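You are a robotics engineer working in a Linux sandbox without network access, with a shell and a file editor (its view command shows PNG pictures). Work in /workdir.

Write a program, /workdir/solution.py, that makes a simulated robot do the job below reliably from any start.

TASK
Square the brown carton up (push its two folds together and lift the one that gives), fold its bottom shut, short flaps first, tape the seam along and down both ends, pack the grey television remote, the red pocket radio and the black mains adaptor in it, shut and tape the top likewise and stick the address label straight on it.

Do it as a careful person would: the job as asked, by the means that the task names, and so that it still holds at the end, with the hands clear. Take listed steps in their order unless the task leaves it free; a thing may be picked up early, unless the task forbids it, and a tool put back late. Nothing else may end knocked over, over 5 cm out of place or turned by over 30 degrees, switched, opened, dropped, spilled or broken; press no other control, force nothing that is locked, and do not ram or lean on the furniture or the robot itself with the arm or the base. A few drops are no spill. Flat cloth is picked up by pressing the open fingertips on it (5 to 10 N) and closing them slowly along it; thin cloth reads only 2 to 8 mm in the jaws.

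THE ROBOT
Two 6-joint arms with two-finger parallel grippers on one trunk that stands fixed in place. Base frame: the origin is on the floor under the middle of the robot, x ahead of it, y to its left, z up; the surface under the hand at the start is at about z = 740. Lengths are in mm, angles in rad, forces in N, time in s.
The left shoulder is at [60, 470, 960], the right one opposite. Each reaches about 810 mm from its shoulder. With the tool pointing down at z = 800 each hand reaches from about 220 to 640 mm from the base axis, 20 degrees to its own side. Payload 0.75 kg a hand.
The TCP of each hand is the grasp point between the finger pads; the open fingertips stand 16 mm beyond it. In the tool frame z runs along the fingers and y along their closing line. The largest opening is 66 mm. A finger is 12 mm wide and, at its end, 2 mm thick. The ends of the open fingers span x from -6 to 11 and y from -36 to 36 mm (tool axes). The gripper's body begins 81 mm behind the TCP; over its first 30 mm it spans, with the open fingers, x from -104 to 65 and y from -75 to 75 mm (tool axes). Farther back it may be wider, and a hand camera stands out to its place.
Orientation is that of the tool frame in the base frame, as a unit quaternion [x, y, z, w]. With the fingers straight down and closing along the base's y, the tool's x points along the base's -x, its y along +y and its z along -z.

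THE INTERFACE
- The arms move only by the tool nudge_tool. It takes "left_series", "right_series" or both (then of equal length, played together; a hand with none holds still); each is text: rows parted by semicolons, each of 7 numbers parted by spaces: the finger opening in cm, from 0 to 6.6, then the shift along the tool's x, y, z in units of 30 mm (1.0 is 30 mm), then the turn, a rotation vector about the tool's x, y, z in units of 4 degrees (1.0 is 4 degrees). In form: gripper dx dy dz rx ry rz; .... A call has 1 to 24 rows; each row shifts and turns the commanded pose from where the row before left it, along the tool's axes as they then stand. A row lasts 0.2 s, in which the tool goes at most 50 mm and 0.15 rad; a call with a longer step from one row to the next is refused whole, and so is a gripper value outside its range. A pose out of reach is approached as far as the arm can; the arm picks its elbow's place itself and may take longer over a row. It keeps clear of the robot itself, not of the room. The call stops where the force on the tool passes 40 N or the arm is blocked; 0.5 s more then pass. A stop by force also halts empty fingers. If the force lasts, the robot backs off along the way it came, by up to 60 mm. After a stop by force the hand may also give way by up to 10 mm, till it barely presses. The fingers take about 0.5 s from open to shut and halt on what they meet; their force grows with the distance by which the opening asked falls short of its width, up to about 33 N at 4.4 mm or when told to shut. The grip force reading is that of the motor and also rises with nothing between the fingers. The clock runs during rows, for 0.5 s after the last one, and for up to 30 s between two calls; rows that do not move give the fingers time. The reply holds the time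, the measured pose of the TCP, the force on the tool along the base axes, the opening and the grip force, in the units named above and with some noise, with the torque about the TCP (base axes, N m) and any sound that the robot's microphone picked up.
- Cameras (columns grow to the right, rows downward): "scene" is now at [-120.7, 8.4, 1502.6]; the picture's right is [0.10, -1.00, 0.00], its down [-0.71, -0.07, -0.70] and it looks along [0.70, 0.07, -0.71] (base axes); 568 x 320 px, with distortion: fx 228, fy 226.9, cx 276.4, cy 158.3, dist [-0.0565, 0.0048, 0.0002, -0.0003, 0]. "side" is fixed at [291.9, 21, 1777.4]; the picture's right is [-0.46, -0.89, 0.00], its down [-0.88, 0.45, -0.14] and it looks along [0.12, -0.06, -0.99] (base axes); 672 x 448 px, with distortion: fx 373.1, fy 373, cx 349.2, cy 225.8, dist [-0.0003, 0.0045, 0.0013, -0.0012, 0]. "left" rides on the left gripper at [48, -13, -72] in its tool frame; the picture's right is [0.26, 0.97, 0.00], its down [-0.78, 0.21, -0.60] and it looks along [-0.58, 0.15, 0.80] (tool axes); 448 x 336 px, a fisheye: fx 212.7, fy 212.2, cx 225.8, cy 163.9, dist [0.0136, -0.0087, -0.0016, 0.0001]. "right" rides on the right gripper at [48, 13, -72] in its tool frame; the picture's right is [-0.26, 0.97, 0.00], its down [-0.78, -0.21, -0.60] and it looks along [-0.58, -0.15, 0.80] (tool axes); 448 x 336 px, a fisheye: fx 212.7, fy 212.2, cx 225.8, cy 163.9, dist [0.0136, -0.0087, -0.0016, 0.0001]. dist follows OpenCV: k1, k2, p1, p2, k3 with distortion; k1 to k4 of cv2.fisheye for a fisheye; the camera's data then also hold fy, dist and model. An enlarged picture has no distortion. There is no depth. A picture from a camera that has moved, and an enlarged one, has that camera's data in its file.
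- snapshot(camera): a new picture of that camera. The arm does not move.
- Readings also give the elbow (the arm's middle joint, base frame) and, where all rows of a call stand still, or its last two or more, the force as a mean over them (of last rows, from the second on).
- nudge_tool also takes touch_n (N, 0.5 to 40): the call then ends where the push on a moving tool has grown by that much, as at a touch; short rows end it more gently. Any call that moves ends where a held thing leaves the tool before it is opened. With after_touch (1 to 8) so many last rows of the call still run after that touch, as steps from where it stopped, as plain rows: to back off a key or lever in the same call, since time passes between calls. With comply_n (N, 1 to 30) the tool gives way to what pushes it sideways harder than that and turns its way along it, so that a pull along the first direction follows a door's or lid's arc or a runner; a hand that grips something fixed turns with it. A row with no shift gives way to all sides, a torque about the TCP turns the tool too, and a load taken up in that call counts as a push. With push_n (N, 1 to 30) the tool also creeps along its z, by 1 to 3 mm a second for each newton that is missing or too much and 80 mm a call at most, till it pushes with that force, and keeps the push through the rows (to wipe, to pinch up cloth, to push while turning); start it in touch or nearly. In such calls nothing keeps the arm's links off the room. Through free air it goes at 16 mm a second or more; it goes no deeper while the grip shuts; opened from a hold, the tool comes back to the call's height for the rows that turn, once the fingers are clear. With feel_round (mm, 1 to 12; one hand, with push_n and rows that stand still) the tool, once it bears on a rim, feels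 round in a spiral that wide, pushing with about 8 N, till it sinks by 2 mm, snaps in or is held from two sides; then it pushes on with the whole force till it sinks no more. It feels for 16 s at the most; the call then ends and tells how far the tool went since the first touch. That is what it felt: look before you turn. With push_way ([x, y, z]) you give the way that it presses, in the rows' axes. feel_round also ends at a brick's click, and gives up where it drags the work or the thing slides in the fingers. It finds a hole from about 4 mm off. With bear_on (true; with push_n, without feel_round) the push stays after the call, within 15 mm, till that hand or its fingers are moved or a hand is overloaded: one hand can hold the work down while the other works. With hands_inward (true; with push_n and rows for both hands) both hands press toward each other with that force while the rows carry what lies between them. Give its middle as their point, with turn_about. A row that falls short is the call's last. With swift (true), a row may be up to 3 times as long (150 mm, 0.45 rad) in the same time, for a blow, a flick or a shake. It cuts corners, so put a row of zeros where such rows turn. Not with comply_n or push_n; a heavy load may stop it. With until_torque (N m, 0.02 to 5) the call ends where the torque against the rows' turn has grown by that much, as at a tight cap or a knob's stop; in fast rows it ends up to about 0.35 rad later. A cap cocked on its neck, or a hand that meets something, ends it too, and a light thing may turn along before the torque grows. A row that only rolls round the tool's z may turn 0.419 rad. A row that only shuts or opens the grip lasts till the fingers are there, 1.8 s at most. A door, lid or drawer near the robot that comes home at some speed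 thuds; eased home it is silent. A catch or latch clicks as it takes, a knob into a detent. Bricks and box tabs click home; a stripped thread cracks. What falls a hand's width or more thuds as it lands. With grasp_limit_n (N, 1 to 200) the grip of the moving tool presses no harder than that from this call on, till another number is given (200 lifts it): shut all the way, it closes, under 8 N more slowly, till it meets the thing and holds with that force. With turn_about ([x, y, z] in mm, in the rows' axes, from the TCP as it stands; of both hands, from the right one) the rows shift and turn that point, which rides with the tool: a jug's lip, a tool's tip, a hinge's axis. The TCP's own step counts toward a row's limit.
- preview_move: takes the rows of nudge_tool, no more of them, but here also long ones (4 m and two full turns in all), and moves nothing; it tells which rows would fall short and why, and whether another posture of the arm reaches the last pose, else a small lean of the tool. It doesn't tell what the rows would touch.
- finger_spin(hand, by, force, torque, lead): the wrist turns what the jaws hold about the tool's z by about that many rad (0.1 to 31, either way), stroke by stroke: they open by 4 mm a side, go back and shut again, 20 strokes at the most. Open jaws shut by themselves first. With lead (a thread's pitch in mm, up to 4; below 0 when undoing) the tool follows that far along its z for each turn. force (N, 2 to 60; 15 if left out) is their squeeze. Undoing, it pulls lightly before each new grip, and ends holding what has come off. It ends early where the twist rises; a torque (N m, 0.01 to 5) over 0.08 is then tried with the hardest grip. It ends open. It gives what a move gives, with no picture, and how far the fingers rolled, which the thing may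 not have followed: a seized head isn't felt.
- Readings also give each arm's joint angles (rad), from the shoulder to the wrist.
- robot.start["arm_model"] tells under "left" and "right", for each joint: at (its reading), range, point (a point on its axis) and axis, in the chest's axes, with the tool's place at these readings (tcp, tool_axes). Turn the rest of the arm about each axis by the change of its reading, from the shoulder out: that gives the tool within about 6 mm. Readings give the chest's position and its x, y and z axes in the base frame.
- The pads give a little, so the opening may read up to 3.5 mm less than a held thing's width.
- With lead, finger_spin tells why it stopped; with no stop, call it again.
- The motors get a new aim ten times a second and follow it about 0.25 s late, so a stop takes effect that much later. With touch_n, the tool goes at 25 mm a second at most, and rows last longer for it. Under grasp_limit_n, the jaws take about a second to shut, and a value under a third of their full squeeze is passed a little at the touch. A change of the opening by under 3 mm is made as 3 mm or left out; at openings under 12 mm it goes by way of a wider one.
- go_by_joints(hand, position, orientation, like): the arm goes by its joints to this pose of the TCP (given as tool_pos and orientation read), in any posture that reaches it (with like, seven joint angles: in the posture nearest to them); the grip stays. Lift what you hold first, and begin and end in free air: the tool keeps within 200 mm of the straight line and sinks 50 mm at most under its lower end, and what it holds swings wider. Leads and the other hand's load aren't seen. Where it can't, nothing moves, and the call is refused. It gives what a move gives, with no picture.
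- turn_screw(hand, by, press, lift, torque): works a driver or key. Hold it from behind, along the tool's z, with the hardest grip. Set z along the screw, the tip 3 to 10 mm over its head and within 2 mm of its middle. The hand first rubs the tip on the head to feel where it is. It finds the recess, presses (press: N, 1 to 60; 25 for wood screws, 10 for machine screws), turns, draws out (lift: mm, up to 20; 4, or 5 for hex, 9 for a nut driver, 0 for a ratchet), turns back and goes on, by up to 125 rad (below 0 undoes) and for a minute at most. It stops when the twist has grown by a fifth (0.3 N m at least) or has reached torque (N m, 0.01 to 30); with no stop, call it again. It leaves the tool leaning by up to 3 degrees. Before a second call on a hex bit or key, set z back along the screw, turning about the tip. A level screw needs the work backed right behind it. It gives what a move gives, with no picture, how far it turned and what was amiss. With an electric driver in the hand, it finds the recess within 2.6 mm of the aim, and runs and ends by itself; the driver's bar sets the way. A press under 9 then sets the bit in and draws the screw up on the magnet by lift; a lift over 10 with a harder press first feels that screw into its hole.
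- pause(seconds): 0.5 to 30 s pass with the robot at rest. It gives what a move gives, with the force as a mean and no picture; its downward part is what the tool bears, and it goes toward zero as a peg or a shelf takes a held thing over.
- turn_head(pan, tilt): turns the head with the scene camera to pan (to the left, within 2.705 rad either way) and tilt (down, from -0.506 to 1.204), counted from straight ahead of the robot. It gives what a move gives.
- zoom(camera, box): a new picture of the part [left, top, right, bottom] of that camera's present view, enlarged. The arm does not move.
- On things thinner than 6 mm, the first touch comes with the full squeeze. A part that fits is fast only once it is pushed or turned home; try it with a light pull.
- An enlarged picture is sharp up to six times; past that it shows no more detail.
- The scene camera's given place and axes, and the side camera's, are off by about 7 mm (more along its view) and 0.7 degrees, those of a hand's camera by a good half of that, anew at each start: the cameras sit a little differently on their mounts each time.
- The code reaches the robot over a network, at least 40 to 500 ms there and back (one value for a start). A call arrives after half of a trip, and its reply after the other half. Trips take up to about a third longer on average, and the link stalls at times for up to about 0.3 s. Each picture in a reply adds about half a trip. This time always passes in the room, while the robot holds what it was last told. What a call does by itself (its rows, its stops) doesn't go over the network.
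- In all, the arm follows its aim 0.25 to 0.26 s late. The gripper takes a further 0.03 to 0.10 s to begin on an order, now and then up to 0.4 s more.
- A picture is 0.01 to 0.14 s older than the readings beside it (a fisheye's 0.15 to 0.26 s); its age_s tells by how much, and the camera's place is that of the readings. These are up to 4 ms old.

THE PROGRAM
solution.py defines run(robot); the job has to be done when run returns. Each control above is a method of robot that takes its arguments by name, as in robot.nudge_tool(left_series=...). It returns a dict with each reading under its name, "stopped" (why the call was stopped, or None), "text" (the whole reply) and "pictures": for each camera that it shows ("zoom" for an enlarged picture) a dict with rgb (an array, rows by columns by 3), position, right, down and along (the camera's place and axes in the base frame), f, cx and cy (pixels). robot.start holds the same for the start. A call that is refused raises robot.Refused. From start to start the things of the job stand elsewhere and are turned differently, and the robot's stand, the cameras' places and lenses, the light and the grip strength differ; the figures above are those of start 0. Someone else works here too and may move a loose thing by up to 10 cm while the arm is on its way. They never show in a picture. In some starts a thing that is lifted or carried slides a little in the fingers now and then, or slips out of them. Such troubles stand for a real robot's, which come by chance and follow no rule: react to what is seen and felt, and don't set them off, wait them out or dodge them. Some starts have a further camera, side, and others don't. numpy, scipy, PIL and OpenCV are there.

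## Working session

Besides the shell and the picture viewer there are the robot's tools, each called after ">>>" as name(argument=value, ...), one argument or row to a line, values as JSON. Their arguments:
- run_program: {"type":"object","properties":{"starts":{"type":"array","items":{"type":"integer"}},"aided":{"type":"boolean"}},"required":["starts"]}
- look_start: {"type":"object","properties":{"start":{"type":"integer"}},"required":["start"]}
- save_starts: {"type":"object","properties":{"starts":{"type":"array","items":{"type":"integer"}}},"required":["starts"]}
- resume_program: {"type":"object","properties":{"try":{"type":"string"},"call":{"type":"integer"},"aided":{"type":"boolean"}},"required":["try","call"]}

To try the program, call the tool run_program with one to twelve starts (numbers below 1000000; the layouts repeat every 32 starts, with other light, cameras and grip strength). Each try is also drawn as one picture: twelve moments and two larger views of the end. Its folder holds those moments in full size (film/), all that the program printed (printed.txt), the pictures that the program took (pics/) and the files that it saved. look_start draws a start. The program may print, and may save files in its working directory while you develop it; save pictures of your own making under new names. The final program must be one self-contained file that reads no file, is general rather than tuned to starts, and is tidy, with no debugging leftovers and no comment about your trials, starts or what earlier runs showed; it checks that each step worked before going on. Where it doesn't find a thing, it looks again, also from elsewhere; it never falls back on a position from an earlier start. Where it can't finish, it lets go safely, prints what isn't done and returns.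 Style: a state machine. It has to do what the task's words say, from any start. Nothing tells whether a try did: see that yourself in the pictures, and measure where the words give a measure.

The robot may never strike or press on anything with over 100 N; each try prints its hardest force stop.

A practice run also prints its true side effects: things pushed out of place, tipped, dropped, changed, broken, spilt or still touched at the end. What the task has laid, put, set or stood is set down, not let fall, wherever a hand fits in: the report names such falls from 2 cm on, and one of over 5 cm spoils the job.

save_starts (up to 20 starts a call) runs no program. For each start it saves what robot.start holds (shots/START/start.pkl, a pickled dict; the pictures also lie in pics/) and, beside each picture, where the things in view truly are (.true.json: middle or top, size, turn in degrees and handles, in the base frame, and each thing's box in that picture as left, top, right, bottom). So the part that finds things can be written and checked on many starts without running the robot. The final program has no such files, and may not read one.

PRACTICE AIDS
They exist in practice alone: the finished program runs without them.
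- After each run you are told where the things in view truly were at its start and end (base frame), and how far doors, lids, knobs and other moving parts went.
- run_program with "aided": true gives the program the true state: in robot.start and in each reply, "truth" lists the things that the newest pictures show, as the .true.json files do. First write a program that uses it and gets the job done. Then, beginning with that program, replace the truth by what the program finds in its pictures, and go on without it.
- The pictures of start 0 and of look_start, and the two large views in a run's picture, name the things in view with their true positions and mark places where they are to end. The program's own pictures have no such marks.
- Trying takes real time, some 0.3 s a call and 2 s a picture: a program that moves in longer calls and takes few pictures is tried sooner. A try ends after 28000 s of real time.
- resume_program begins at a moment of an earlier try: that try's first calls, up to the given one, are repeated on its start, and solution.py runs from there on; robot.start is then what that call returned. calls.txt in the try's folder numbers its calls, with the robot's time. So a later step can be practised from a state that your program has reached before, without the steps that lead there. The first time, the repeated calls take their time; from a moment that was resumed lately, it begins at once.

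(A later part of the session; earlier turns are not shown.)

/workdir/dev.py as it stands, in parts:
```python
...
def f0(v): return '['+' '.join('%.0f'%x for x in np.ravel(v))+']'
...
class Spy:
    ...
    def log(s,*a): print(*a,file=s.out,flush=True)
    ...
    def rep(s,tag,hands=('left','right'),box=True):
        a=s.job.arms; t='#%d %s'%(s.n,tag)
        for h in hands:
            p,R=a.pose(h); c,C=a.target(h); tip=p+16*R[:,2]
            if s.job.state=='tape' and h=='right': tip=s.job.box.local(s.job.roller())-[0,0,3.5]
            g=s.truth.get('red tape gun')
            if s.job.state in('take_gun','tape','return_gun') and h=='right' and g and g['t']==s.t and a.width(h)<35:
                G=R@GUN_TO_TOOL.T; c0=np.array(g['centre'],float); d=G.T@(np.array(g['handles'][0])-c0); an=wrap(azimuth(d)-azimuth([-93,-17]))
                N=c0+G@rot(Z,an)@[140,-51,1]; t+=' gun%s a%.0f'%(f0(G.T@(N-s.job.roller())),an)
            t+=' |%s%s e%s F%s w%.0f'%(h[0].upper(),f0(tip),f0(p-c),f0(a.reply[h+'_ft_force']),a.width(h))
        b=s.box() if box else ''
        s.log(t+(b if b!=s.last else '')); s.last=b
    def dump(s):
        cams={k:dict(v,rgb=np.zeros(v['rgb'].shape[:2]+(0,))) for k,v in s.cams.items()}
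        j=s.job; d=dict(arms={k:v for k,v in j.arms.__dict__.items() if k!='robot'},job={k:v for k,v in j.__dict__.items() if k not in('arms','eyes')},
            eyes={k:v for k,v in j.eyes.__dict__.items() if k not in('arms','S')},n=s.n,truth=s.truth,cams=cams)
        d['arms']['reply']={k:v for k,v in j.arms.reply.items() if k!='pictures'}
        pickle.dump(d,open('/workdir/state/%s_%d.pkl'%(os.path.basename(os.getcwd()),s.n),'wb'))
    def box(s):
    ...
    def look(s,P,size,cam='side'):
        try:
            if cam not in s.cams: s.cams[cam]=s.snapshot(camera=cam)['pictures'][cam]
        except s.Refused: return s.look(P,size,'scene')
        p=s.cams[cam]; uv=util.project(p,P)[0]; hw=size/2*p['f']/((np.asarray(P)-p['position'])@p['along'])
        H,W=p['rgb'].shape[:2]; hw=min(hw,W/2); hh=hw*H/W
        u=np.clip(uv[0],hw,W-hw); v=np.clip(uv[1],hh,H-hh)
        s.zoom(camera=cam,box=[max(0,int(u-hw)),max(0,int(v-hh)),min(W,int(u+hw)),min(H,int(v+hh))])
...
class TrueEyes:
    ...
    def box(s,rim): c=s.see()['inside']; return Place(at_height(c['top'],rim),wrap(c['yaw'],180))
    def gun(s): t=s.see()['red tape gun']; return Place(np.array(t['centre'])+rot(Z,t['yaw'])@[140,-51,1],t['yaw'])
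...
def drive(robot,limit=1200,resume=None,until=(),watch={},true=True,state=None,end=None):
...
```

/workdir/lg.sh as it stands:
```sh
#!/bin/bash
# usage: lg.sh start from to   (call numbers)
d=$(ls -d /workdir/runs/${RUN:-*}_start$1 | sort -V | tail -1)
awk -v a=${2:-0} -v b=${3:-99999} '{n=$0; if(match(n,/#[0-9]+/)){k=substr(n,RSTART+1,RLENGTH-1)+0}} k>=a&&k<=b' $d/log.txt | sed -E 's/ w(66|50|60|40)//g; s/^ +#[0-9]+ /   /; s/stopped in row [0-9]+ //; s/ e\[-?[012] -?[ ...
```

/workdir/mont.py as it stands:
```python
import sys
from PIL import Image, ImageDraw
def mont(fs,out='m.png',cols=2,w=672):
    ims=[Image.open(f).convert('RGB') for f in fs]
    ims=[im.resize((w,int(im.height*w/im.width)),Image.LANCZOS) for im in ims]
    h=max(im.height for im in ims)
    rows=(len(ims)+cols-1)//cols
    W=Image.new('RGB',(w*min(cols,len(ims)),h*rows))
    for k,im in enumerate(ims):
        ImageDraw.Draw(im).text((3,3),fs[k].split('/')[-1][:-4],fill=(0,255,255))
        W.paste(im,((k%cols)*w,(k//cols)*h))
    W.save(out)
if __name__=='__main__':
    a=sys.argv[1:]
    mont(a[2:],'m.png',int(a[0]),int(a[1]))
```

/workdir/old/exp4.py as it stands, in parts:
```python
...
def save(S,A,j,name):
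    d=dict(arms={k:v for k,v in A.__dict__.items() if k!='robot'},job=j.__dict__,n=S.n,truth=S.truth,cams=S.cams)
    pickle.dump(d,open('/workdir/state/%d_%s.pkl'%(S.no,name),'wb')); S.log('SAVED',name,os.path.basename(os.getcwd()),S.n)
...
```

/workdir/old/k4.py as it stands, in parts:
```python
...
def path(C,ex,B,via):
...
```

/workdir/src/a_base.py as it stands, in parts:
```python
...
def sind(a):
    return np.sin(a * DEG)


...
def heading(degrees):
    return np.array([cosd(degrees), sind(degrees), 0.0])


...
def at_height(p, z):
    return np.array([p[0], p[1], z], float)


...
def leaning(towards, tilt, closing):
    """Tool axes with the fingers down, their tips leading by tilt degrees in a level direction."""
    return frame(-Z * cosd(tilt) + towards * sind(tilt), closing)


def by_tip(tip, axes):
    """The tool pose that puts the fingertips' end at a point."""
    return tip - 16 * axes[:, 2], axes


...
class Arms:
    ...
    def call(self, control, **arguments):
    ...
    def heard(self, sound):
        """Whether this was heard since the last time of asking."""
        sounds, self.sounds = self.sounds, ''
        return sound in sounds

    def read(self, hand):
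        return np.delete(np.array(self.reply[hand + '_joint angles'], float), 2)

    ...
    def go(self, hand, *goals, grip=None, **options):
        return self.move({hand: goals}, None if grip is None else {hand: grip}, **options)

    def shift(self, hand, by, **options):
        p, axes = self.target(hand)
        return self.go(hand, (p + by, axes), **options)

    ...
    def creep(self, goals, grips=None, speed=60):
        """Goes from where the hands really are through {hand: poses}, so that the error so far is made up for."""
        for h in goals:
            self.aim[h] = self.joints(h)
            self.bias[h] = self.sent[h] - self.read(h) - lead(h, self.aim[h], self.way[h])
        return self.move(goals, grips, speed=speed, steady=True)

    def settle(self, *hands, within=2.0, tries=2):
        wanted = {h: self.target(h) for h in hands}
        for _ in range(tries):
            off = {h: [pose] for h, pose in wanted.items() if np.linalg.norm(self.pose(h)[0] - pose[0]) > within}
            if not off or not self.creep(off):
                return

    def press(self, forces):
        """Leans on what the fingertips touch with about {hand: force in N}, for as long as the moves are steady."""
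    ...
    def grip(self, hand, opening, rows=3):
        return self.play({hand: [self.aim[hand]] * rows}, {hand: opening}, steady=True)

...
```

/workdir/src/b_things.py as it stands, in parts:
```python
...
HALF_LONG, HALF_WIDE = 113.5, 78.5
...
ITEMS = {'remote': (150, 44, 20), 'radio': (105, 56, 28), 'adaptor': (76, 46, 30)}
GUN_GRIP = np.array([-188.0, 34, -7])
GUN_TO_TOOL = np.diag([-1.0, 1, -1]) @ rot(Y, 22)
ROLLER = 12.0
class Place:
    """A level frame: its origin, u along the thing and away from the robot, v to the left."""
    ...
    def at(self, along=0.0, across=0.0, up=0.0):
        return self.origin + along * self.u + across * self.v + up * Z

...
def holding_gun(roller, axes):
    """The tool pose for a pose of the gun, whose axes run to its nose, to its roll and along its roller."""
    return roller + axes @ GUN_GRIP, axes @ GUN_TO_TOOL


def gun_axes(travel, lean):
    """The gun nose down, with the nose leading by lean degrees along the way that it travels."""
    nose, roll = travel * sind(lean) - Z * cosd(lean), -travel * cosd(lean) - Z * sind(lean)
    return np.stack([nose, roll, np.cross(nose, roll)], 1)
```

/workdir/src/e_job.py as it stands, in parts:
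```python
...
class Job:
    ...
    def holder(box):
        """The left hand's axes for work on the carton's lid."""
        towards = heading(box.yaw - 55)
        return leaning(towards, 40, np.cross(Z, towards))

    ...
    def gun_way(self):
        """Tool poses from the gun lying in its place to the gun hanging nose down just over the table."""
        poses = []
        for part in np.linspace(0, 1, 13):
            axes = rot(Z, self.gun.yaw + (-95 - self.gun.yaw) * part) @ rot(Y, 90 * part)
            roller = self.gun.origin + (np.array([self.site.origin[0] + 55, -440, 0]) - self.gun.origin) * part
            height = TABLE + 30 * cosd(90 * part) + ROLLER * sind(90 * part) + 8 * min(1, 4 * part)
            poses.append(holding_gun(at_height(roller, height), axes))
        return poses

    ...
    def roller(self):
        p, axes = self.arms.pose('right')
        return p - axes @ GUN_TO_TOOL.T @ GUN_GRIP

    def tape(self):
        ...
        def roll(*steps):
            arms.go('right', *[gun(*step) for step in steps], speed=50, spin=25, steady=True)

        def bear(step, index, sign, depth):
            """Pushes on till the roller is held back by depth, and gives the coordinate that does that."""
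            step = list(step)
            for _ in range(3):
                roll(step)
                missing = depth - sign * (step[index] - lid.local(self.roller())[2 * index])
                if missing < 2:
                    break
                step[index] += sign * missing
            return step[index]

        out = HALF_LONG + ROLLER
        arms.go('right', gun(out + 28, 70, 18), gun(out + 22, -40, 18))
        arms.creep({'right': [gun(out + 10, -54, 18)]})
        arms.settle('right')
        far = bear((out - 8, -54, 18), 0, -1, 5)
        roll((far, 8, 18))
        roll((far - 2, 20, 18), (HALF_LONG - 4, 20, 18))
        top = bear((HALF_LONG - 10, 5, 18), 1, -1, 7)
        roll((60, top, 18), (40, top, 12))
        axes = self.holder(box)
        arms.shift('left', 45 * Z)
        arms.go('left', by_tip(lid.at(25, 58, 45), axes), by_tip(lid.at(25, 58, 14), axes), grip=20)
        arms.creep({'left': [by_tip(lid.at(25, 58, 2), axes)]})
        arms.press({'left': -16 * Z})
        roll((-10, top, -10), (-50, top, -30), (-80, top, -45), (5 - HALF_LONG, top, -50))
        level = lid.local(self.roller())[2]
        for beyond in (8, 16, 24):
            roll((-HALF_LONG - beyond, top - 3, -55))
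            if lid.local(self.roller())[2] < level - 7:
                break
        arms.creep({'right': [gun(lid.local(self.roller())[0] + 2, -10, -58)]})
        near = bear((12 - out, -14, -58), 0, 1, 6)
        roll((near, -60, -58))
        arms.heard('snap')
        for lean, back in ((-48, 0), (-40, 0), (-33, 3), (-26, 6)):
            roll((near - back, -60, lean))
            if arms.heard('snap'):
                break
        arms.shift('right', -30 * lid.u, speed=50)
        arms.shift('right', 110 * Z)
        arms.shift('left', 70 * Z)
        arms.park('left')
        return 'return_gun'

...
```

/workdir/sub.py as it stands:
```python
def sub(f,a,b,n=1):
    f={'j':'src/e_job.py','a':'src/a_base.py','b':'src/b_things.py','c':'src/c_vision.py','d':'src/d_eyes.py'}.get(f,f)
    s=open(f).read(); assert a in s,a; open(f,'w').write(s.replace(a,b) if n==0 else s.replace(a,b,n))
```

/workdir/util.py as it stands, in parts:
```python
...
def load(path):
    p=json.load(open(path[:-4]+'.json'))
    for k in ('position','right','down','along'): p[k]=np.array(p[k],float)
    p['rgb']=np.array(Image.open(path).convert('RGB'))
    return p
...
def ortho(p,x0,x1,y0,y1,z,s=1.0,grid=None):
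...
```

```bash
cd /workdir && python mont.py 2 700 runs/027_start13/pics/190_zoom.png runs/027_start13/pics/194_zoom.png runs/027_start13/pics/196_zoom.png runs/027_start13/pics/202_zoom.png; for r in 024 025 026; do echo RUN $r; RUN=$r W=170 ./lg.sh 13 | tail -42 | cut -c1-140; done
```

```text
RUN 024
#128 beside n[-154 -1 -60] gun c[-43 17 -3] h[50 1 1] |R[598 -134 1020] e[3 2 3] F[6 1 1] w20 || in[358 -174 901] y3 t90 sq92 bb90 fb90 lb90
#129 near n[-130 1 -75] gun c[-43 17 -3] h[50 1 1] |R[584 -135 1000] e[2 1 -27] F[29 5 -10] w20 || in[358 -174 901] y3 t90 sq92 bb90 fb90 lb
#130 near n[-130 0 -51] gun c[-44 18 -4] h[50 0 1] |R[576 -137 1028] F[27 7 -9] w20 || in[358 -174 901] y3 t90 sq92 bb90 fb90 lb90 rb90
#131 touch n[-126 -2 -53] gun c[-44 18 -3] h[50 1 0] |R[566 -139 1030] e[1 -2 3] F[28 5 -7] w20 || in[358 -175 901] y3 t90 sq92 bb90 fb90 lb
   heard: rip
#132 up n[-122 -1 -36] gun c[-43 18 -4] h[50 -1 1] |R[566 -139 1045] e[1 -2 -4] F[11 2 -12] w20 || in[356 -176 902] y3 t90 sq92 bb89 fb90 lb
   heard: rip
#133 up2 n[-118 -2 -11] gun c[-44 19 -3] h[50 -1 0] |R[566 -139 1068] e[1 -2 -3] F[5 1 -12] w20 || in[354 -177 903] y2 t90 sq92 bb89 fb90 lb
#134 corner n[-94 3 11] gun c[-44 17 -4] h[49 1 0] |R[550 -133 1085] e[-2 4 5] F[26 6 -6] w20 || in[353 -177 901] y2 t90 sq91 bb88 fb90 lb90
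#135 top n[-86 2 8] gun c[-45 18 -4] h[49 1 0] |R[533 -138 1088] e[-2 1 8] F[23 5 -3] w20 || in[353 -177 901] y2 t90 sq91 bb89 fb90 lb90 rb9
   heard: rip
#136 top2 n[-63 2 8] gun c[-45 17 -5] h[49 0 -0] |R[510 -140 1087] e[0 -0 8] F[20 4 -1] w20 || in[353 -177 901] y2 t90 sq91 bb90 fb90 lb90 r
   heard: rip
#137 along n[-39 1 7] gun c[-44 17 -5] h[49 0 -1] |R[467 -143 1096] e[-2 -1 8] F[17 3 0] w20 || in[353 -177 901] y2 t90 sq91 bb90 fb90 lb90 
#138 leftup n[-39 1 7] gun c[-44 17 -4] h[50 0 -1] |L[302 -180 943] e[0 2 -33] F[-4 10 -7] |R[467 -143 1096] e[-2 -1 8] F[16 4 -1] w20 || in
#141 repin n[-38 2 7] gun c[-44 18 -5] h[49 1 -1] |L[397 -112 918] e[3 -1 15] F[8 -14 2] w20 |R[466 -143 1096] e[-3 -1 8] F[14 4 -2] w20 || 
   heard: rip, rip
#142 mid n[7 -1 8] gun c[-45 16 -6] h[49 -0 -4] |R[345 -151 1111] e[-2 -3 8] F[14 2 -2] w20 || in[353 -176 901] y2 t90 sq91 bb90 fb90 lb90 r
   heard: rip
#143 along n[47 1 9] gun c[-45 16 -8] h[49 -1 -6] |R[240 -155 1098] e[-3 -1 7] F[14 4 -3] w20 || in[353 -176 901] y2 t90 sq91 bb90 fb90 lb90
   heard: rip
#144 along n[73 -1 10] gun c[-44 15 -9] h[49 -2 -7] |R[168 -161 1073] e[0 -3 4] F[11 4 0] w20 || in[353 -176 901] y2 t90 sq91 bb90 fb90 lb90
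   heard: rip
#145 end n[104 4 8] gun c[-43 16 -10] h[50 -3 -7] |R[114 -158 1051] e[-3 2 4] F[9 7 2] w20 || in[349 -176 903] y2 t90 sq91 bb90 fb90 lb90 rb
#147 corner n[115 -0 3] gun c[-42 17 -10] h[50 -4 -9] |R[94 -164 1035] e[1 -2 5] F[0 -0 16] w21 || in[348 -176 904] y2 t90 sq91 bb90 fb90 lb
#148 corner2 n[115 2 -14] gun c[-42 22 -9] h[48 -9 -10] |R[93 -162 1017] F[-0 -2 18] w23 || in[353 -176 901] y2 t90 sq91 bb90 fb90 lb90 rb90
   heard: rip
#149 down n[115 4 -44] gun c[-40 30 -7] h[42 -17 -13] |R[91 -160 985] F[3 2 21] w27 || in[353 -176 901] y2 t90 sq91 bb90 fb90 lb90 rb90
   STOP (right hand): the arm was blocked; the commanded pose is now the measured
#151 tilt n[110 1 -43] gun c[-41 31 -6] h[41 -16 -13] |R[95 -162 985] F[3 0 9] w27 || in[353 -177 901] y2 t90 sq91 bb90 fb90 lb90 rb90
   STOP (right hand): the arm was blocked; the commanded pose is now the measured
#152 tilt n[94 5 -31] gun c[-43 31 -5] h[41 -14 -13] |R[146 -160 1031] F[4 1 5] w26 || in[353 -177 901] y2 t90 sq91 bb90 fb90 lb90 rb90
   heard: snap / STOP (right hand): the arm was blocked; the commanded pose is now the measured
#153 tilt n[88 6 -27] gun c[-44 31 -5] h[39 -15 -12] |R[167 -159 1046] F[4 2 5] w26 || in[353 -177 901] y2 t90 sq91 bb90 fb90 lb90 rb90
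#155 away n[127 8 -27] gun c[-43 30 -6] h[40 -14 -13] |R[126 -159 1046] F[10 7 -3] w26 || in[353 -177 901] y2 t90 sq91 bb90 fb90 lb90 rb90
#156 rise n[134 1 61] gun c[-54 14 -4] h[39 -1 -13] |R[131 -162 1140] e[4 -1 -16] F[1 3 -13] w20 || in[353 -177 901] y2 t90 sq91 bb90 fb90 l
#159 clear n[131 2 67] gun c[-55 13 -5] h[39 -1 -13] |R[131 -162 1144] e[5 -1 -11] F[4 3 -8] w20 || in[353 -177 901] y2 t90 sq91 bb90 fb90 l
RUN 025
   heard: rip
#145 end n[106 1 9] gun c[-44 15 -10] h[49 -2 -8] |R[120 -159 1064] e[-2 -1 3] F[9 8 -2] w20 || in[353 -176 901] y2 t90 sq91 bb90 fb90 lb90 
#146 out n[123 -3 -4] gun c[-44 14 -10] h[50 -2 -8] |R[103 -161 1050] F[12 11 -7] w20 || in[355 -176 901] y2 t90 sq91 bb90 fb90 lb90 rb90
#147 drop n[121 -1 -10] gun c[-44 14 -10] h[49 -2 -8] |R[104 -160 1043] e[-0 -1 4] F[2 -2 6] w20 || in[355 -176 901] y2 t90 sq91 bb90 fb90 l
#148 in n[120 2 -22] gun c[-44 15 -10] h[49 -1 -8] |R[105 -158 1032] F[-4 2 6] w20 || in[355 -176 901] y2 t90 sq91 bb90 fb90 lb90 rb90
#149 down n[119 -0 -39] gun c[-44 14 -10] h[50 -2 -9] |R[106 -160 1014] F[-0 2 7] w20 || in[355 -176 901] y2 t90 sq91 bb90 fb90 lb90 rb90
#150 down n[120 1 -55] gun c[-44 15 -10] h[49 -2 -9] |R[106 -159 1000] F[2 2 8] w20 || in[355 -176 901] y2 t90 sq91 bb90 fb90 lb90 rb90
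[1.06 -0.29 2.95 2.54 1.17 -0.64]
#152 tilt n[124 -7 -67] gun c[-45 15 -9] h[49 -1 -8] |R[131 -162 1007] e[-2 -4 -11] F[-2 1 -16] w20 || in[355 -176 901] y2 t90 sq91 bb90 fb9
#153 tilt n[129 -6 -65] gun c[-45 15 -9] h[49 -1 -7] |R[156 -160 1024] e[-4 -3 -9] F[-3 -1 -14] w20 || in[357 -176 901] y2 t90 sq91 bb90 fb9
#154 tilt n[130 -6 -61] gun c[-45 16 -9] h[49 -1 -7] |R[184 -161 1037] e[-3 -5 -6] F[-12 -4 -2] w20 || in[365 -176 901] y2 t90 sq91 bb90 fb9
#155 tilt n[133 -5 -60] gun c[-44 16 -8] h[49 -1 -6] |R[214 -159 1042] e[-4 -4 -5] F[-12 -3 -1] w20 || in[377 -176 901] y1 t90 sq91 bb90 fb9
   heard: snap
#157 away n[171 -0 -60] gun c[-45 16 -9] h[49 -1 -7] |R[178 -155 1042] e[1 1 -5] F[13 5 -9] w20 || in[377 -176 901] y1 t90 sq91 bb90 fb90 lb
#159 rise n[175 -3 45] gun c[-44 16 -8] h[49 -0 -6] |R[176 -156 1146] e[-1 0 -10] F[2 2 -13] w20 || in[377 -176 901] y1 t90 sq91 bb90 fb90 l
#162 clear n[172 -2 49] gun c[-45 15 -7] h[49 -1 -6] |R[177 -156 1151] e[-0 -0 -6] F[4 3 -8] w20 || in[377 -176 901] y1 t90 sq91 bb90 fb90 l
RUN 026
#144 begin n[68 -0 10] |L[396 -112 917] e[1 -1 14] F[4 -5 0] w20 |R[168 -161 1073] e[0 -3 4] F[11 4 0] w20 || in[353 -176 901] y2 t90 sq91 b
#145 pin n[68 0 10] |L[397 -114 915] e[2 -3 27] F[4 -7 6] w20 |R[167 -160 1073] e[-1 -2 4] F[11 5 0] w20 || in[353 -176 901] y2 t90 sq91 bb9
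   heard: rip
#146 end n[105 -1 10] |R[121 -160 1065] e[-0 -2 4] F[9 8 -2] w20 || in[353 -176 901] y2 t90 sq91 bb90 fb90 lb90 rb90
#147 out n[122 0 2] |R[96 -161 1049] e[-0 -2 5] F[3 -0 3] w20 || in[353 -176 901] y2 t90 sq91 bb90 fb90 lb90 rb90
#148 out n[130 -1 -5] |R[89 -159 1043] F[10 13 -8] w20 || in[353 -176 901] y2 t90 sq91 bb90 fb90 lb90 rb90
#149 drop n[130 -2 -7] |R[81 -163 1033] e[-2 -3 3] F[2 -1 8] w20 || in[353 -176 901] y2 t90 sq91 bb90 fb90 lb90 rb90
#150 in n[114 -4 -21] |R[98 -161 1019] e[-3 -2 -6] F[-11 -10 -2] w20 || in[360 -176 901] y3 t90 sq91 bb90 fb90 lb90 rb90
#151 down n[113 3 -32] |R[99 -158 1009] F[-2 1 6] w20 || in[361 -177 901] y3 t90 sq91 bb90 fb90 lb90 rb90
#152 down n[113 4 -53] |R[100 -157 989] F[1 1 8] w20 || in[361 -177 901] y3 t90 sq91 bb90 fb90 lb90 rb90
#153 x n[113 4 -53] |L[396 -113 913] e[1 -2 24] F[1 -2 3] w20 |R[100 -157 989] F[1 1 8] w20 || in[361 -177 901] y3 t90 sq91 bb90 fb90 lb90 r
#154 tilt n[112 -6 -62] |R[125 -161 1001] e[-0 -3 -11] F[-1 0 -19] w20 || in[361 -177 901] y3 t90 sq91 bb90 fb90 lb90 rb90
#155 tilt n[115 -6 -63] |R[146 -160 1015] e[-2 -3 -11] F[-1 0 -18] w20 || in[361 -177 901] y3 t90 sq91 bb90 fb90 lb90 rb90
#156 tilt n[121 -6 -63] |R[162 -159 1026] e[-4 -3 -11] F[-6 1 -12] w20 || in[362 -176 901] y4 t90 sq91 bb90 fb90 lb90 rb90
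#157 tilt n[124 -5 -55] |R[179 -159 1040] e[-6 -3 -5] F[-13 -4 -2] w20 || in[363 -176 901] y4 t90 sq91 bb90 fb90 lb90 rb90
#159 away n[159 -1 -55] |R[144 -156 1041] e[-1 1 -4] F[13 9 -9] w20 || in[363 -177 901] y4 t90 sq91 bb90 fb90 lb90 rb90
#161 rise n[160 -4 47] |R[145 -158 1143] e[0 -1 -12] F[3 0 -13] w20 || in[363 -177 901] y4 t90 sq91 bb90 fb90 lb90 rb90
#164 clear n[157 -4 52] |R[146 -158 1147] e[1 -1 -8] F[3 5 -8] w20 || in[362 -176 901] y4 t90 sq91 bb90 fb90 lb90 rb90
```

View /workdir/m.png

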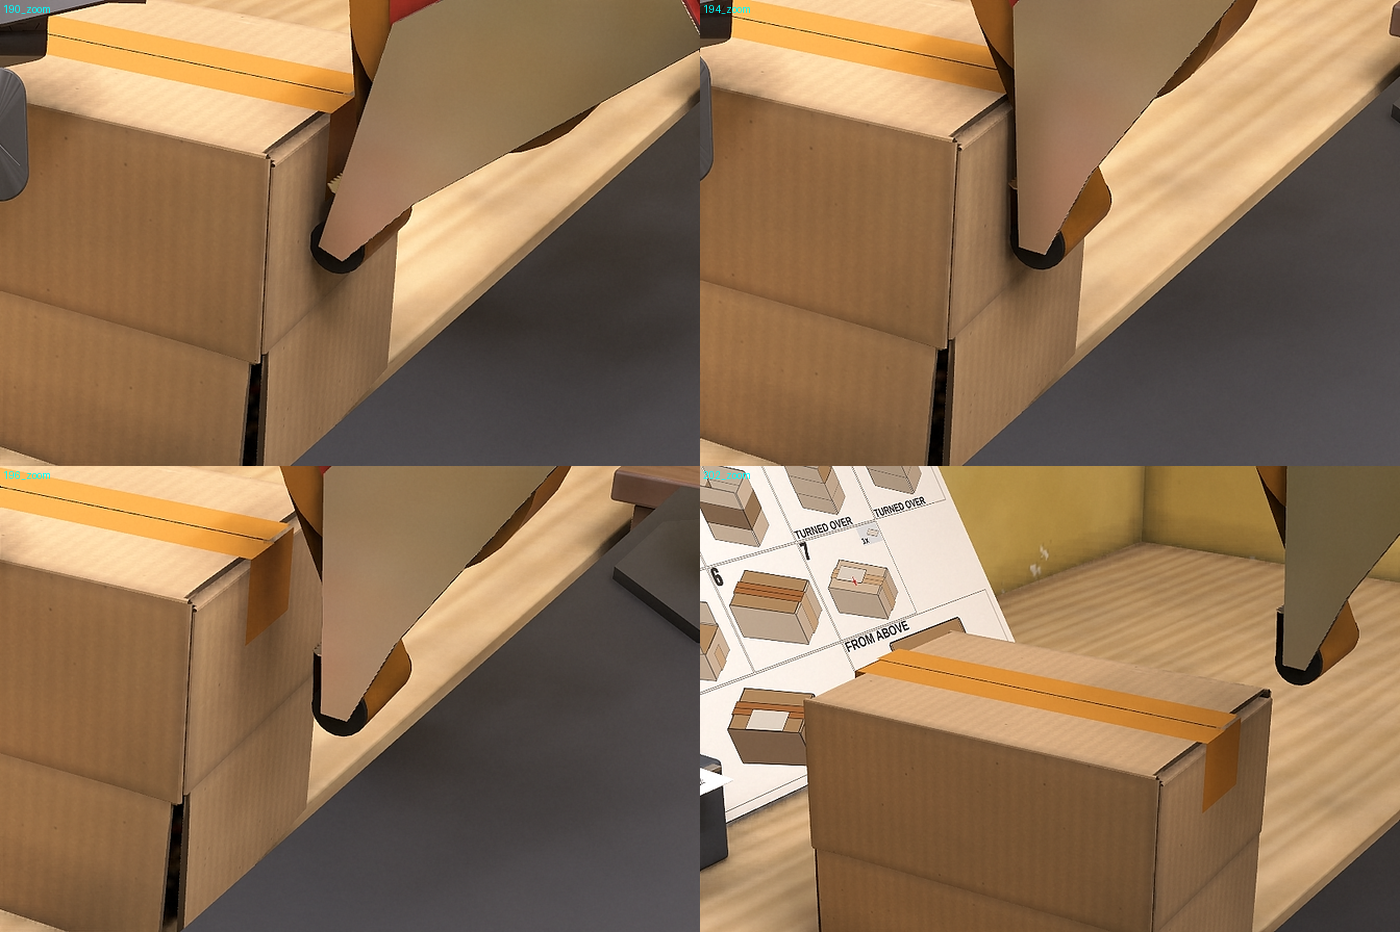

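```bash
cd /workdir && cat util.py | head -70; cat > solution.py <<'EOF'
import sys; sys.path.insert(0,'/workdir')
from dev import *
def test(S,j):
    A=j.arms; j.box=Place([0,0,TABLE-3.5],0)
    j.gun=j.eyes.gun(); way=j.gun_way(); p,axes=way[0]
    S.look(j.gun.at(-140,51),380,'scene')
    R=leaning(X,0,Y)
    for d in ((-30,40),(-100,60)):
        A.fly({'right':(at_height(j.gun.at(*d),900),R)},{'right':66}); A.call('pause',seconds=0.5); A.call('snapshot',camera='right'); S.log('truth',S.truth['red tape gun'])
    A.fly({'right':(p+90*Z,axes)},{'right':66}); A.call('pause',seconds=0.5); A.call('snapshot',camera='right')
    A.shift('right',-60*Z); A.creep({'right':[way[0]]}); A.settle('right'); A.call('snapshot',camera='right'); A.grip('right',0,rows=4)
    A.go('right',*way[1:]); A.call('snapshot',camera='right')
    j.state='tape'
    r=j.roller(); G=gun_axes(heading(175),-10)
    for up in (25,10,0,-10,-20,-30,0,25):
        A.go('right',holding_gun(at_height(r,TABLE+up),G),speed=50,steady=True)
    A.call('snapshot',camera='right')
    A.shift('right',220*Z); S.dump()
def run(robot):
    drive(robot,400,(29,85),until=('take_gun',),end=test)
EOF
```

```text
import json, numpy as np, cv2
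from PIL import Image, ImageDraw
def load(path):
    p=json.load(open(path[:-4]+'.json'))
    for k in ('position','right','down','along'): p[k]=np.array(p[k],float)
    p['rgb']=np.array(Image.open(path).convert('RGB'))
    return p
def project(p,X):
    X=np.atleast_2d(np.asarray(X,float))-p['position']
    c=np.stack([X@p['right'],X@p['down'],X@p['along']],-1)
    fy=p.get('fy',p['f']); d=p.get('dist')
    if p.get('model')=='fisheye':
        r=np.hypot(c[:,0],c[:,1])+1e-9; t=np.arctan2(r,c[:,2])
        td=t*(1+d[0]*t**2+d[1]*t**4+d[2]*t**6+d[3]*t**8)
        x,y=c[:,0]/r*td,c[:,1]/r*td
    else:
        x,y=c[:,0]/c[:,2],c[:,1]/c[:,2]
        if d is not None:
            r2=x*x+y*y; k=1+d[0]*r2+d[1]*r2**2+d[4]*r2**3
            x,y=x*k+2*d[2]*x*y+d[3]*(r2+2*x*x), y*k+d[2]*(r2+2*y*y)+2*d[3]*x*y
    return np.stack([p['f']*x+p['cx'],fy*y+p['cy']],-1)
def rays(p,uv):
    uv=np.atleast_2d(np.asarray(uv,float))
    fy=p.get('fy',p['f']); d=p.get('dist')
    x,y=(uv[:,0]-p['cx'])/p['f'],(uv[:,1]-p['cy'])/fy
    if p.get('model')=='fisheye':
        td=np.hypot(x,y)+1e-9; t=td.copy()
        for _ in range(8): t=td/(1+d[0]*t**2+d[1]*t**4+d[2]*t**6+d[3]*t**8)
        c=np.stack([x/td*np.sin(t),y/td*np.sin(t),np.cos(t)],-1)
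    else:
        if d is not None:
            x0,y0=x.copy(),y.copy()
            for _ in range(12):
                r2=x*x+y*y; k=1+d[0]*r2+d[1]*r2**2+d[4]*r2**3
                x,y=(x0-2*d[2]*x*y-d[3]*(r2+2*x*x))/k,(y0-d[2]*(r2+2*y*y)-2*d[3]*x*y)/k
        c=np.stack([x,y,np.ones_like(x)],-1)
    w=c@np.stack([p['right'],p['down'],p['along']])
    return w/np.linalg.norm(w,axis=1,keepdims=True)
def onplane(p,uv,z):
    r=rays(p,uv); return p['position']+r*((z-p['position'][2])/r[:,2])[:,None]
def ortho(p,x0,x1,y0,y1,z,s=1.0,grid=None):
    xs=np.arange(x1,x0,-1/s); ys=np.arange(y1,y0,-1/s)
    Y,X=np.meshgrid(ys,xs)
    uv=project(p,np.stack([X.ravel(),Y.ravel(),np.full(X.size,z)],-1)).reshape(*X.shape,2).astype(np.float32)
    im=cv2.remap(p['rgb'],uv[...,0],uv[...,1],cv2.INTER_CUBIC)
    if grid:
        I=Image.fromarray(im); D=ImageDraw.Draw(I,'RGBA')
        for x in np.arange(np.ceil(x0/grid)*grid,x1,grid):
            D.line([(0,(x1-x)*s),(I.width,(x1-x)*s)],fill=(0,255,255,70)); D.text((0,(x1-x)*s),str(int(x)),fill=(0,255,255))
        for y in np.arange(np.ceil(y0/grid)*grid,y1,grid):
            D.line([((y1-y)*s,0),((y1-y)*s,I.height)],fill=(0,255,255,70)); D.text(((y1-y)*s,0),str(int(y)),fill=(0,255,255))
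        im=np.array(I)
    return im
def tri(obs):
    A=np.zeros((3,3)); b=np.zeros(3)
    for p,uv in obs:
        r=rays(p,uv)[0]; M=np.eye(3)-np.outer(r,r); A+=M; b+=M@p['position']
    return np.linalg.solve(A,b)
```

>>> resume_program(
  try="029_start13",
  call=85,
  aided=true,
)

```text
start 13: the program ran to its end; ended at 195 s after 30 calls; force stops 3, the hardest at 40 N; side effects: parcel back bottom is still touched; parcel front bottom is still touched; parcel gun is still touched; picture: runs/032_start13/film.png
truly, at the start (base frame, mm): brown carton middle [383.0, -131.0, 742.0], turned -88.0 degrees; grey television remote middle [367.0, 111.0, 750.0], turned -88.0 degrees; brown carton inside top [343.0, -132.0, 818.0], turned -88.0 degrees; red pocket radio middle [323.0, 44.0, 754.0], turned 89.0 degrees; black mains adaptor middle [545.0, 80.0, 755.0], turned -90.0 degrees; address label middle [629.0, -100.0, 815.0], turned -90.0 degrees; brown carton back wall middle [388.0, -280.0, 751.0], turned to 178.0 degrees (shut 90.0, open 0.0); brown carton back bottom flap middle [304.0, -283.0, 751.0], turned to 0.0 degrees (shut 90.0, open 0.0); brown carton front bottom flap middle [299.0, -133.0, 742.0], turned to 0.0 degrees (shut 90.0, open 0.0); brown carton left wall middle [381.0, -96.0, 748.0], turned to 2.0 degrees (shut 90.0, open 0.0); brown carton back top flap middle [471.0, -278.0, 751.0], turned to 0.0 degrees (shut 90.0, open 0.0); brown carton right bottom flap middle [309.0, -318.0, 744.0], turned to -0.0 degrees (shut 90.0, open 0.0); brown carton left bottom flap middle [302.0, -98.0, 748.0], turned to 0.0 degrees (shut 90.0, open 0.0); brown carton front top flap middle [466.0, -128.0, 742.0], turned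 to 0.0 degrees (shut 90.0, open 0.0); brown carton left top flap middle [461.0, -93.0, 748.0], turned to 0.0 degrees (shut 90.0, open 0.0); label feeder middle [655.0, -100.0, 777.0], turned -90.0 degrees
truly, at the end (base frame, mm): brown carton middle [371.0, -84.0, 861.0], turned 172.0 degrees; grey television remote middle [367.0, 111.0, 750.0], turned -88.0 degrees; brown carton inside top [360.0, -160.0, 901.0], turned 172.0 degrees; red pocket radio middle [321.0, 58.0, 754.0], turned 92.0 degrees; black mains adaptor middle [545.0, 80.0, 755.0], turned -90.0 degrees; address label middle [629.0, -100.0, 815.0], turned -90.0 degrees; brown carton right bottom flap middle [289.0, -149.0, 903.0], turned to 89.6 degrees (shut 90.0, open 0.0); brown carton right wall middle [251.0, -145.0, 861.0], turned to 91.7 degrees (shut 90.0, open 0.0); red tape gun middle [453.0, -436.0, 1124.0], turned -17.0 degrees; brown carton front bottom flap middle [365.0, -122.0, 910.0], turned to 86.1 degrees (shut 90.0, open 0.0); brown carton back bottom flap middle [359.0, -199.0, 910.0], turned to 86.0 degrees (shut 90.0, open 0.0); brown carton back wall middle [353.0, -237.0, 861.0], turned to 88.3 degrees (shut 90.0, open 0.0); brown carton right top flap middle [252.0, -145.0, 782.0], turned to 0.1 degrees (shut 90.0, open 0.0); brown carton front top flap middle [371.0, -85.0, 778.0], turned to 0.9 degrees (shut 90.0, open 0.0); brown carton back top flap middle [354.0, -236.0, 778.0], turned to 1.2 degrees (shut 90.0, open 0.0); pegged parts board middle [695.0, -470.0, 1368.0], turned -90.0 degrees
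truly, parts that move: brown carton back wall turns from 90 (shut) to 0 (open) degrees: 178 at the start, 88.2 to 178 on the way, 88.3 at the end; brown carton back bottom flap turns from 90 (shut) to 0 (open) degrees: 0 at the start, 0 to 90.3 on the way, 86 at the end; brown carton front bottom flap turns from 90 (shut) to 0 (open) degrees: 0 at the start, 0 to 90.3 on the way, 86.1 at the end; brown carton left wall turns from 90 (shut) to 0 (open) degrees: 2 at the start, 2 to 91.7 on the way, 91.7 at the end; brown carton back top flap turns from 90 (shut) to 0 (open) degrees: 0 at the start, -1.5 to 1.2 on the way, 1.2 at the end; brown carton right bottom flap turns from 90 (shut) to 0 (open) degrees: -0 at the start, -0 to 90.2 on the way, 89.6 at the end; brown carton left bottom flap turns from 90 (shut) to 0 (open) degrees: 0 at the start, 0 to 90.2 on the way, 90.2 at the end; brown carton front top flap turns from 90 (shut) to 0 (open) degrees: 0 at the start, 0 to 3.6 on the way, 0.9 at the end
```

```bash
cd /workdir && ./lg.sh 13 | cut -c1-220; ls runs/032_start13/pics; python mont.py 3 600 $(ls runs/032_start13/pics/*right.png | head -9)
```

```text
== take_gun call 85 t 159
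#89 ? |R[561 -501 885] e[-4 0 1] F[-20 1 -1] || in[360 -158 901] y-8 sq92 ft3
truth {'name': 'red tape gun', 'centre': [455.0, -510.0, 769.0], 'size': [307.0, 125.0, 58.0], 'yaw': 10.0, 'tilt': 0, 'foot_top_z': [740.0, 798.0], 'handles': [[366.0, -543.0, 769.0]], 't':
#92 ? |R[492 -493 884] F[17 -2 0]
truth {'name': 'red tape gun', 'centre': [455.0, -510.0, 769.0], 'size': [307.0, 125.0, 58.0], 'yaw': 10.0, 'tilt': 0, 'foot_top_z': [740.0, 798.0], 'handles': [[366.0, -543.0, 769.0]], 't':
#95 ? |R[406 -538 840] F[3 0 4]
#98 ? |R[406 -538 779] F[4 0 5]
#99 ? |R[405 -536 754] e[0 0 6] F[-1 -2 21] || in[360 -157 901] y-8 sq92 ft3
#100 ? |R[405 -535 744] e[-0 1 -4] F[-4 -1 11] || in[360 -158 901] y-8 sq92 ft3
#101 ? |R[403 -535 745] e[-2 1 -3] F[-7 2 -4]
#103 ? gun[10 -9 3] a-4 |R[403 -536 746] F[-8 1 0] w23
#104 ? gun[8 -1 -7] a-1 |R[466 -420 955] F[6 -1 -1] w22 || in[360 -157 901] y-8 sq92 ft3
#106 ? gun[8 -1 -6] a-1 |R[427 -439 21] e[1 2 -4] F[13 -4 -14] w22
#107 ? gun[8 -1 -6] a-1 |R[429 -440 21] e[1 -1 11] F[-10 4 22] w22
#108 ? gun[6 -7 -6] a-3 |R[434 -440 20] e[2 -1 20] F[-13 6 35] w22 || in[360 -157 901] y-8 sq92 ft4
   STOP (right hand): the force on the tool passed its limit at 40 N (the reading
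#109 ? gun[4 -13 -5] a-4 |R[441 -439 20] F[11 -4 -2] w23 || in[360 -158 901] y-8 sq92 ft3
   STOP (right hand): the force on the tool passed its limit at 40 N (the reading
#110 ? gun[4 -15 -5] a-5 |R[443 -440 21] F[1 -1 -1] w23 || in[360 -159 901] y-8 sq92 ft2
   STOP (right hand): the force on the tool passed its limit at 40 N (the reading
#111 ? gun[1 -23 -5] a-7 |R[449 -441 20] F[6 -2 -0] w23 || in[360 -159 901] y-8 sq92 bb88 fb88 ft2
#112 ? gun[2 -20 -6] a-6 |R[444 -442 19] e[4 -3 19] F[12 -3 20] w23 || in[360 -160 901] y-8 sq92 bb87 fb87
#113 ? gun[4 -14 -6] a-5 |R[427 -443 27] F[9 -4 -15] w23
#115 ? gun[3 -15 -6] a-5 |R[427 -443 246] F[-1 -1 -11] w23 || in[360 -160 901] y-8 sq92 bb86 fb86
110_zoom.json
110_zoom.png
111_scene.json
111_scene.png
112_scene.json
112_scene.png
113_zoom.json
113_zoom.png
116_right.json
116_right.png
119_right.json
119_right.png
123_right.json
123_right.png
128_right.json
128_right.png
132_right.json
132_right.png
142_right.json
142_right.png
```

View /workdir/m.png

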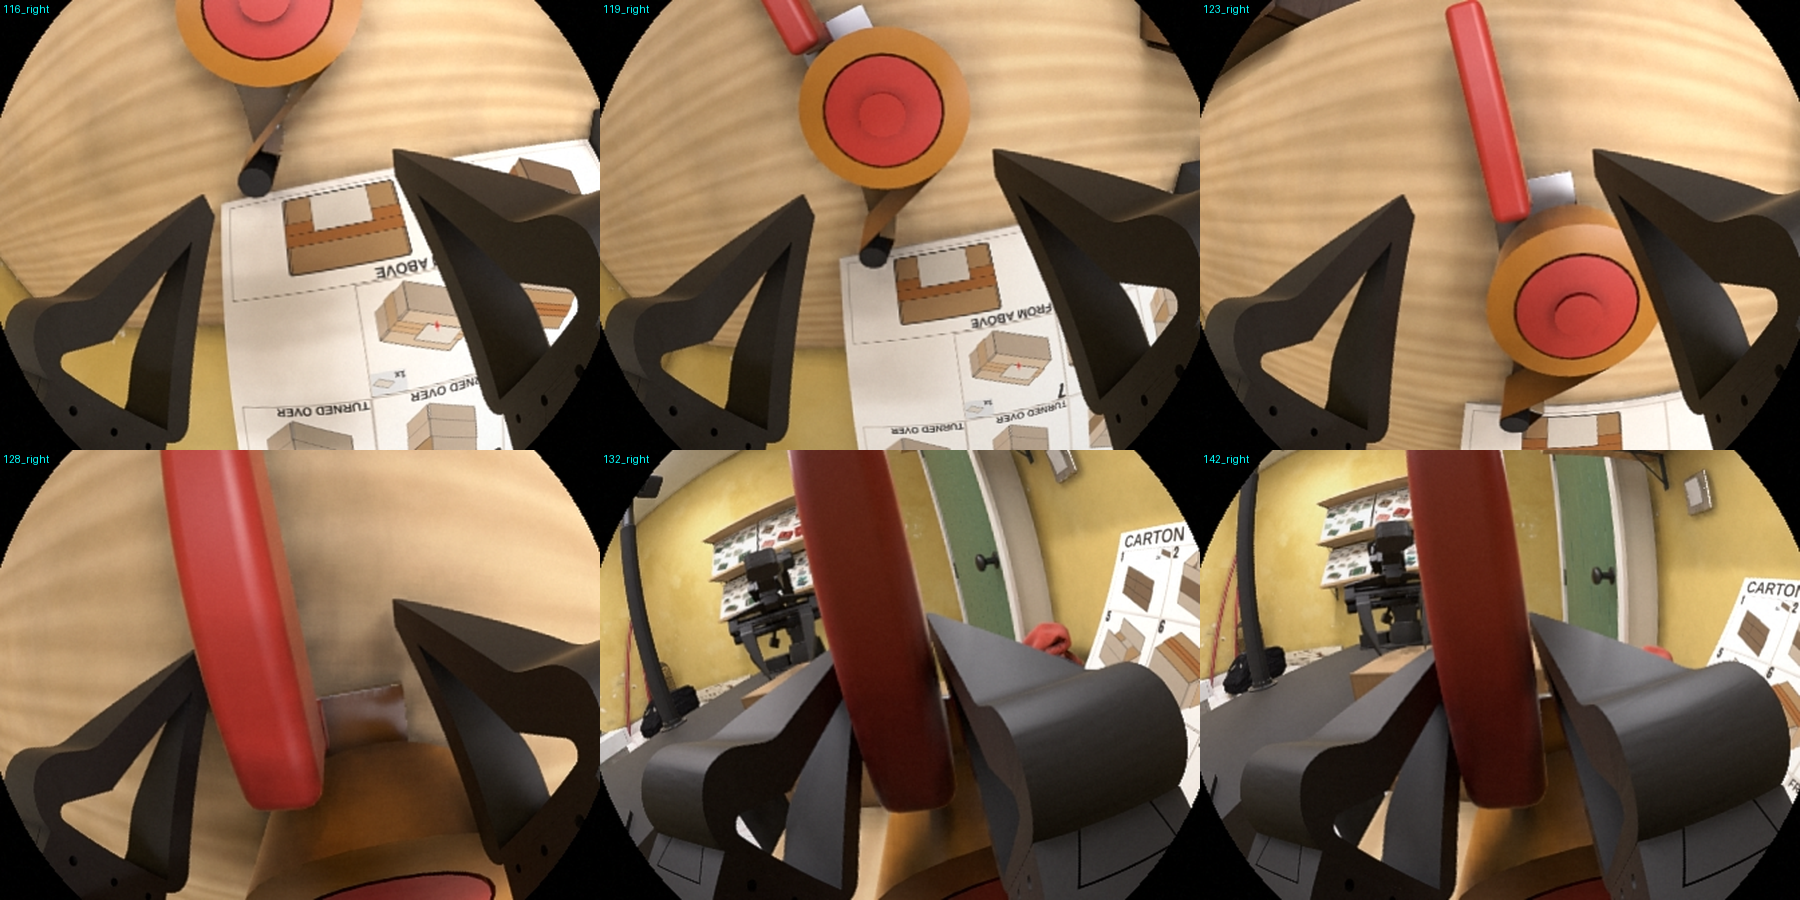

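```bash
cd /workdir && cat > t.py <<'EOF'
from util import *
import glob
ims=[]
for f,z in (('116',795),('119',795),('116',742),('123',782)):
    p=load('runs/032_start13/pics/%s_right.png'%f)
    ims.append(ortho(p,280,640,-600,-420,z,2.4,grid=20))
Image.fromarray(np.hstack(ims)).save('m.png')
EOF
python t.py
```

```text
(no output)
```

View /workdir/m.png

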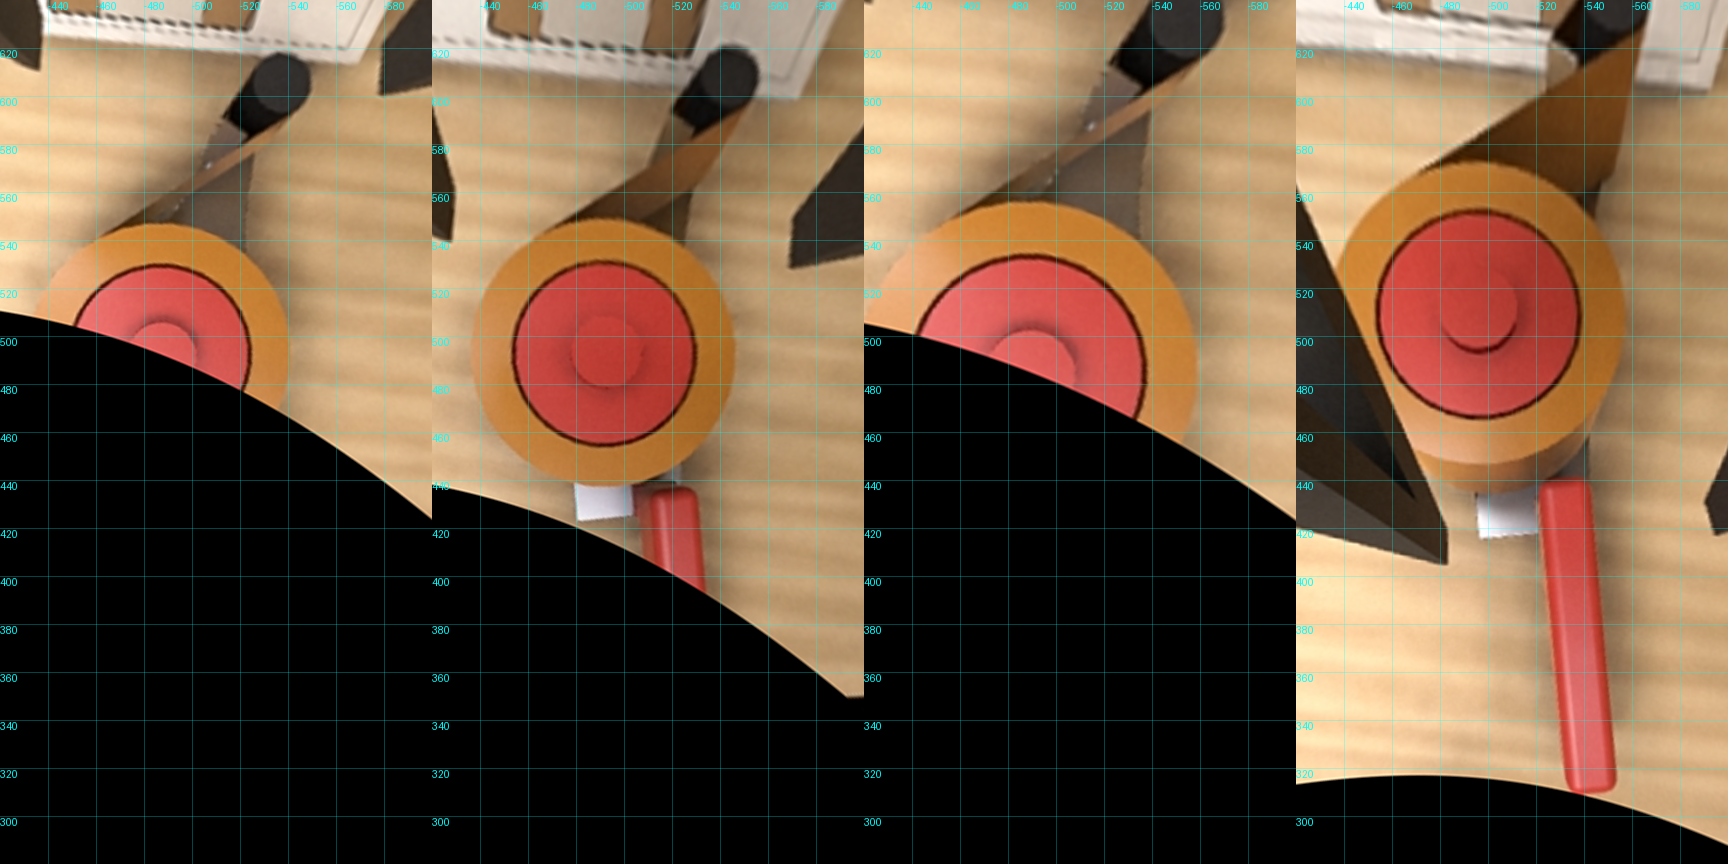

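```bash
cd /workdir && cat > t.py <<'EOF'
from sub import sub
sub('b','[-188.0, 34, -7]','[-200.0, 34, -7]')
sub('j',"ROLLER * sind(90 * part) + 8 * min(1, 4 * part)","ROLLER * sind(90 * part) + 25 * max(0, part - 0.6)")
s=open('src/e_job.py').read()
a=s.index("        def bear(step"); b=s.index("        arms.shift('right', -30 * lid.u")
s=s[:a]+'''        out = HALF_LONG + ROLLER
        arms.go('right', gun(out + 28, 70, 15), gun(out + 22, -40, 15))
        arms.creep({'right': [gun(out + 10, -50, 15)]})
        arms.settle('right')
        for depth in (0, 8, 16):
            roll((out - depth, -50, 15))
        roll((out - 16, -30, 15))
        roll((out - 16, -10, 15))
        roll((out - 14, 14, 15), (HALF_LONG - 8, 14, 15))
        top = 2
        roll((HALF_LONG - 14, top, 15))
        roll((70, top, 15))
        roll((40, top, 10))
        axes = self.holder(box)
        arms.shift('left', 45 * Z)
        arms.go('left', by_tip(lid.at(25, 58, 45), axes), by_tip(lid.at(25, 58, 14), axes), grip=20)
        arms.creep({'left': [by_tip(lid.at(25, 58, 2), axes)]})
        arms.press({'left': -16 * Z})
        roll((-10, top, -10))
        roll((-50, top, -30))
        roll((-80, top, -45), (5 - HALF_LONG, top, -50))
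        roll((-out - 4, top, -55))
        roll((-out - 4, -10, -58))
        roll((12 - out, -12, -58))
        roll((12 - out, -30, -58))
        roll((12 - out, -52, -58))
        arms.heard('snap')
        for lean in (-48, -40, -33, -26):
            roll((12 - out, -52, lean))
            if arms.heard('snap'):
                break
'''+s[b:]
open('src/e_job.py','w').write(s)
sub('dev.py',"t+=' gun%s a%.0f'%(f0(G.T@(N-s.job.roller())),an)","t+=' gun%s a%.0f T%.2f d%.0f'%(f0(G.T@(N-s.job.roller())),an,np.array(a.reply['right_wrist_torque'])@R[:,2],1000*(a.sent[h]-a.read(h))[5])")
EOF
python t.py; cat > solution.py <<'EOF'
import sys; sys.path.insert(0,'/workdir')
from dev import *
def test(S,j):
    S.look(j.box.at(),380,'scene')
def run(robot):
    drive(robot,400,(29,85),until=('return_gun',),end=test)
EOF
```

```text
(no output)
```

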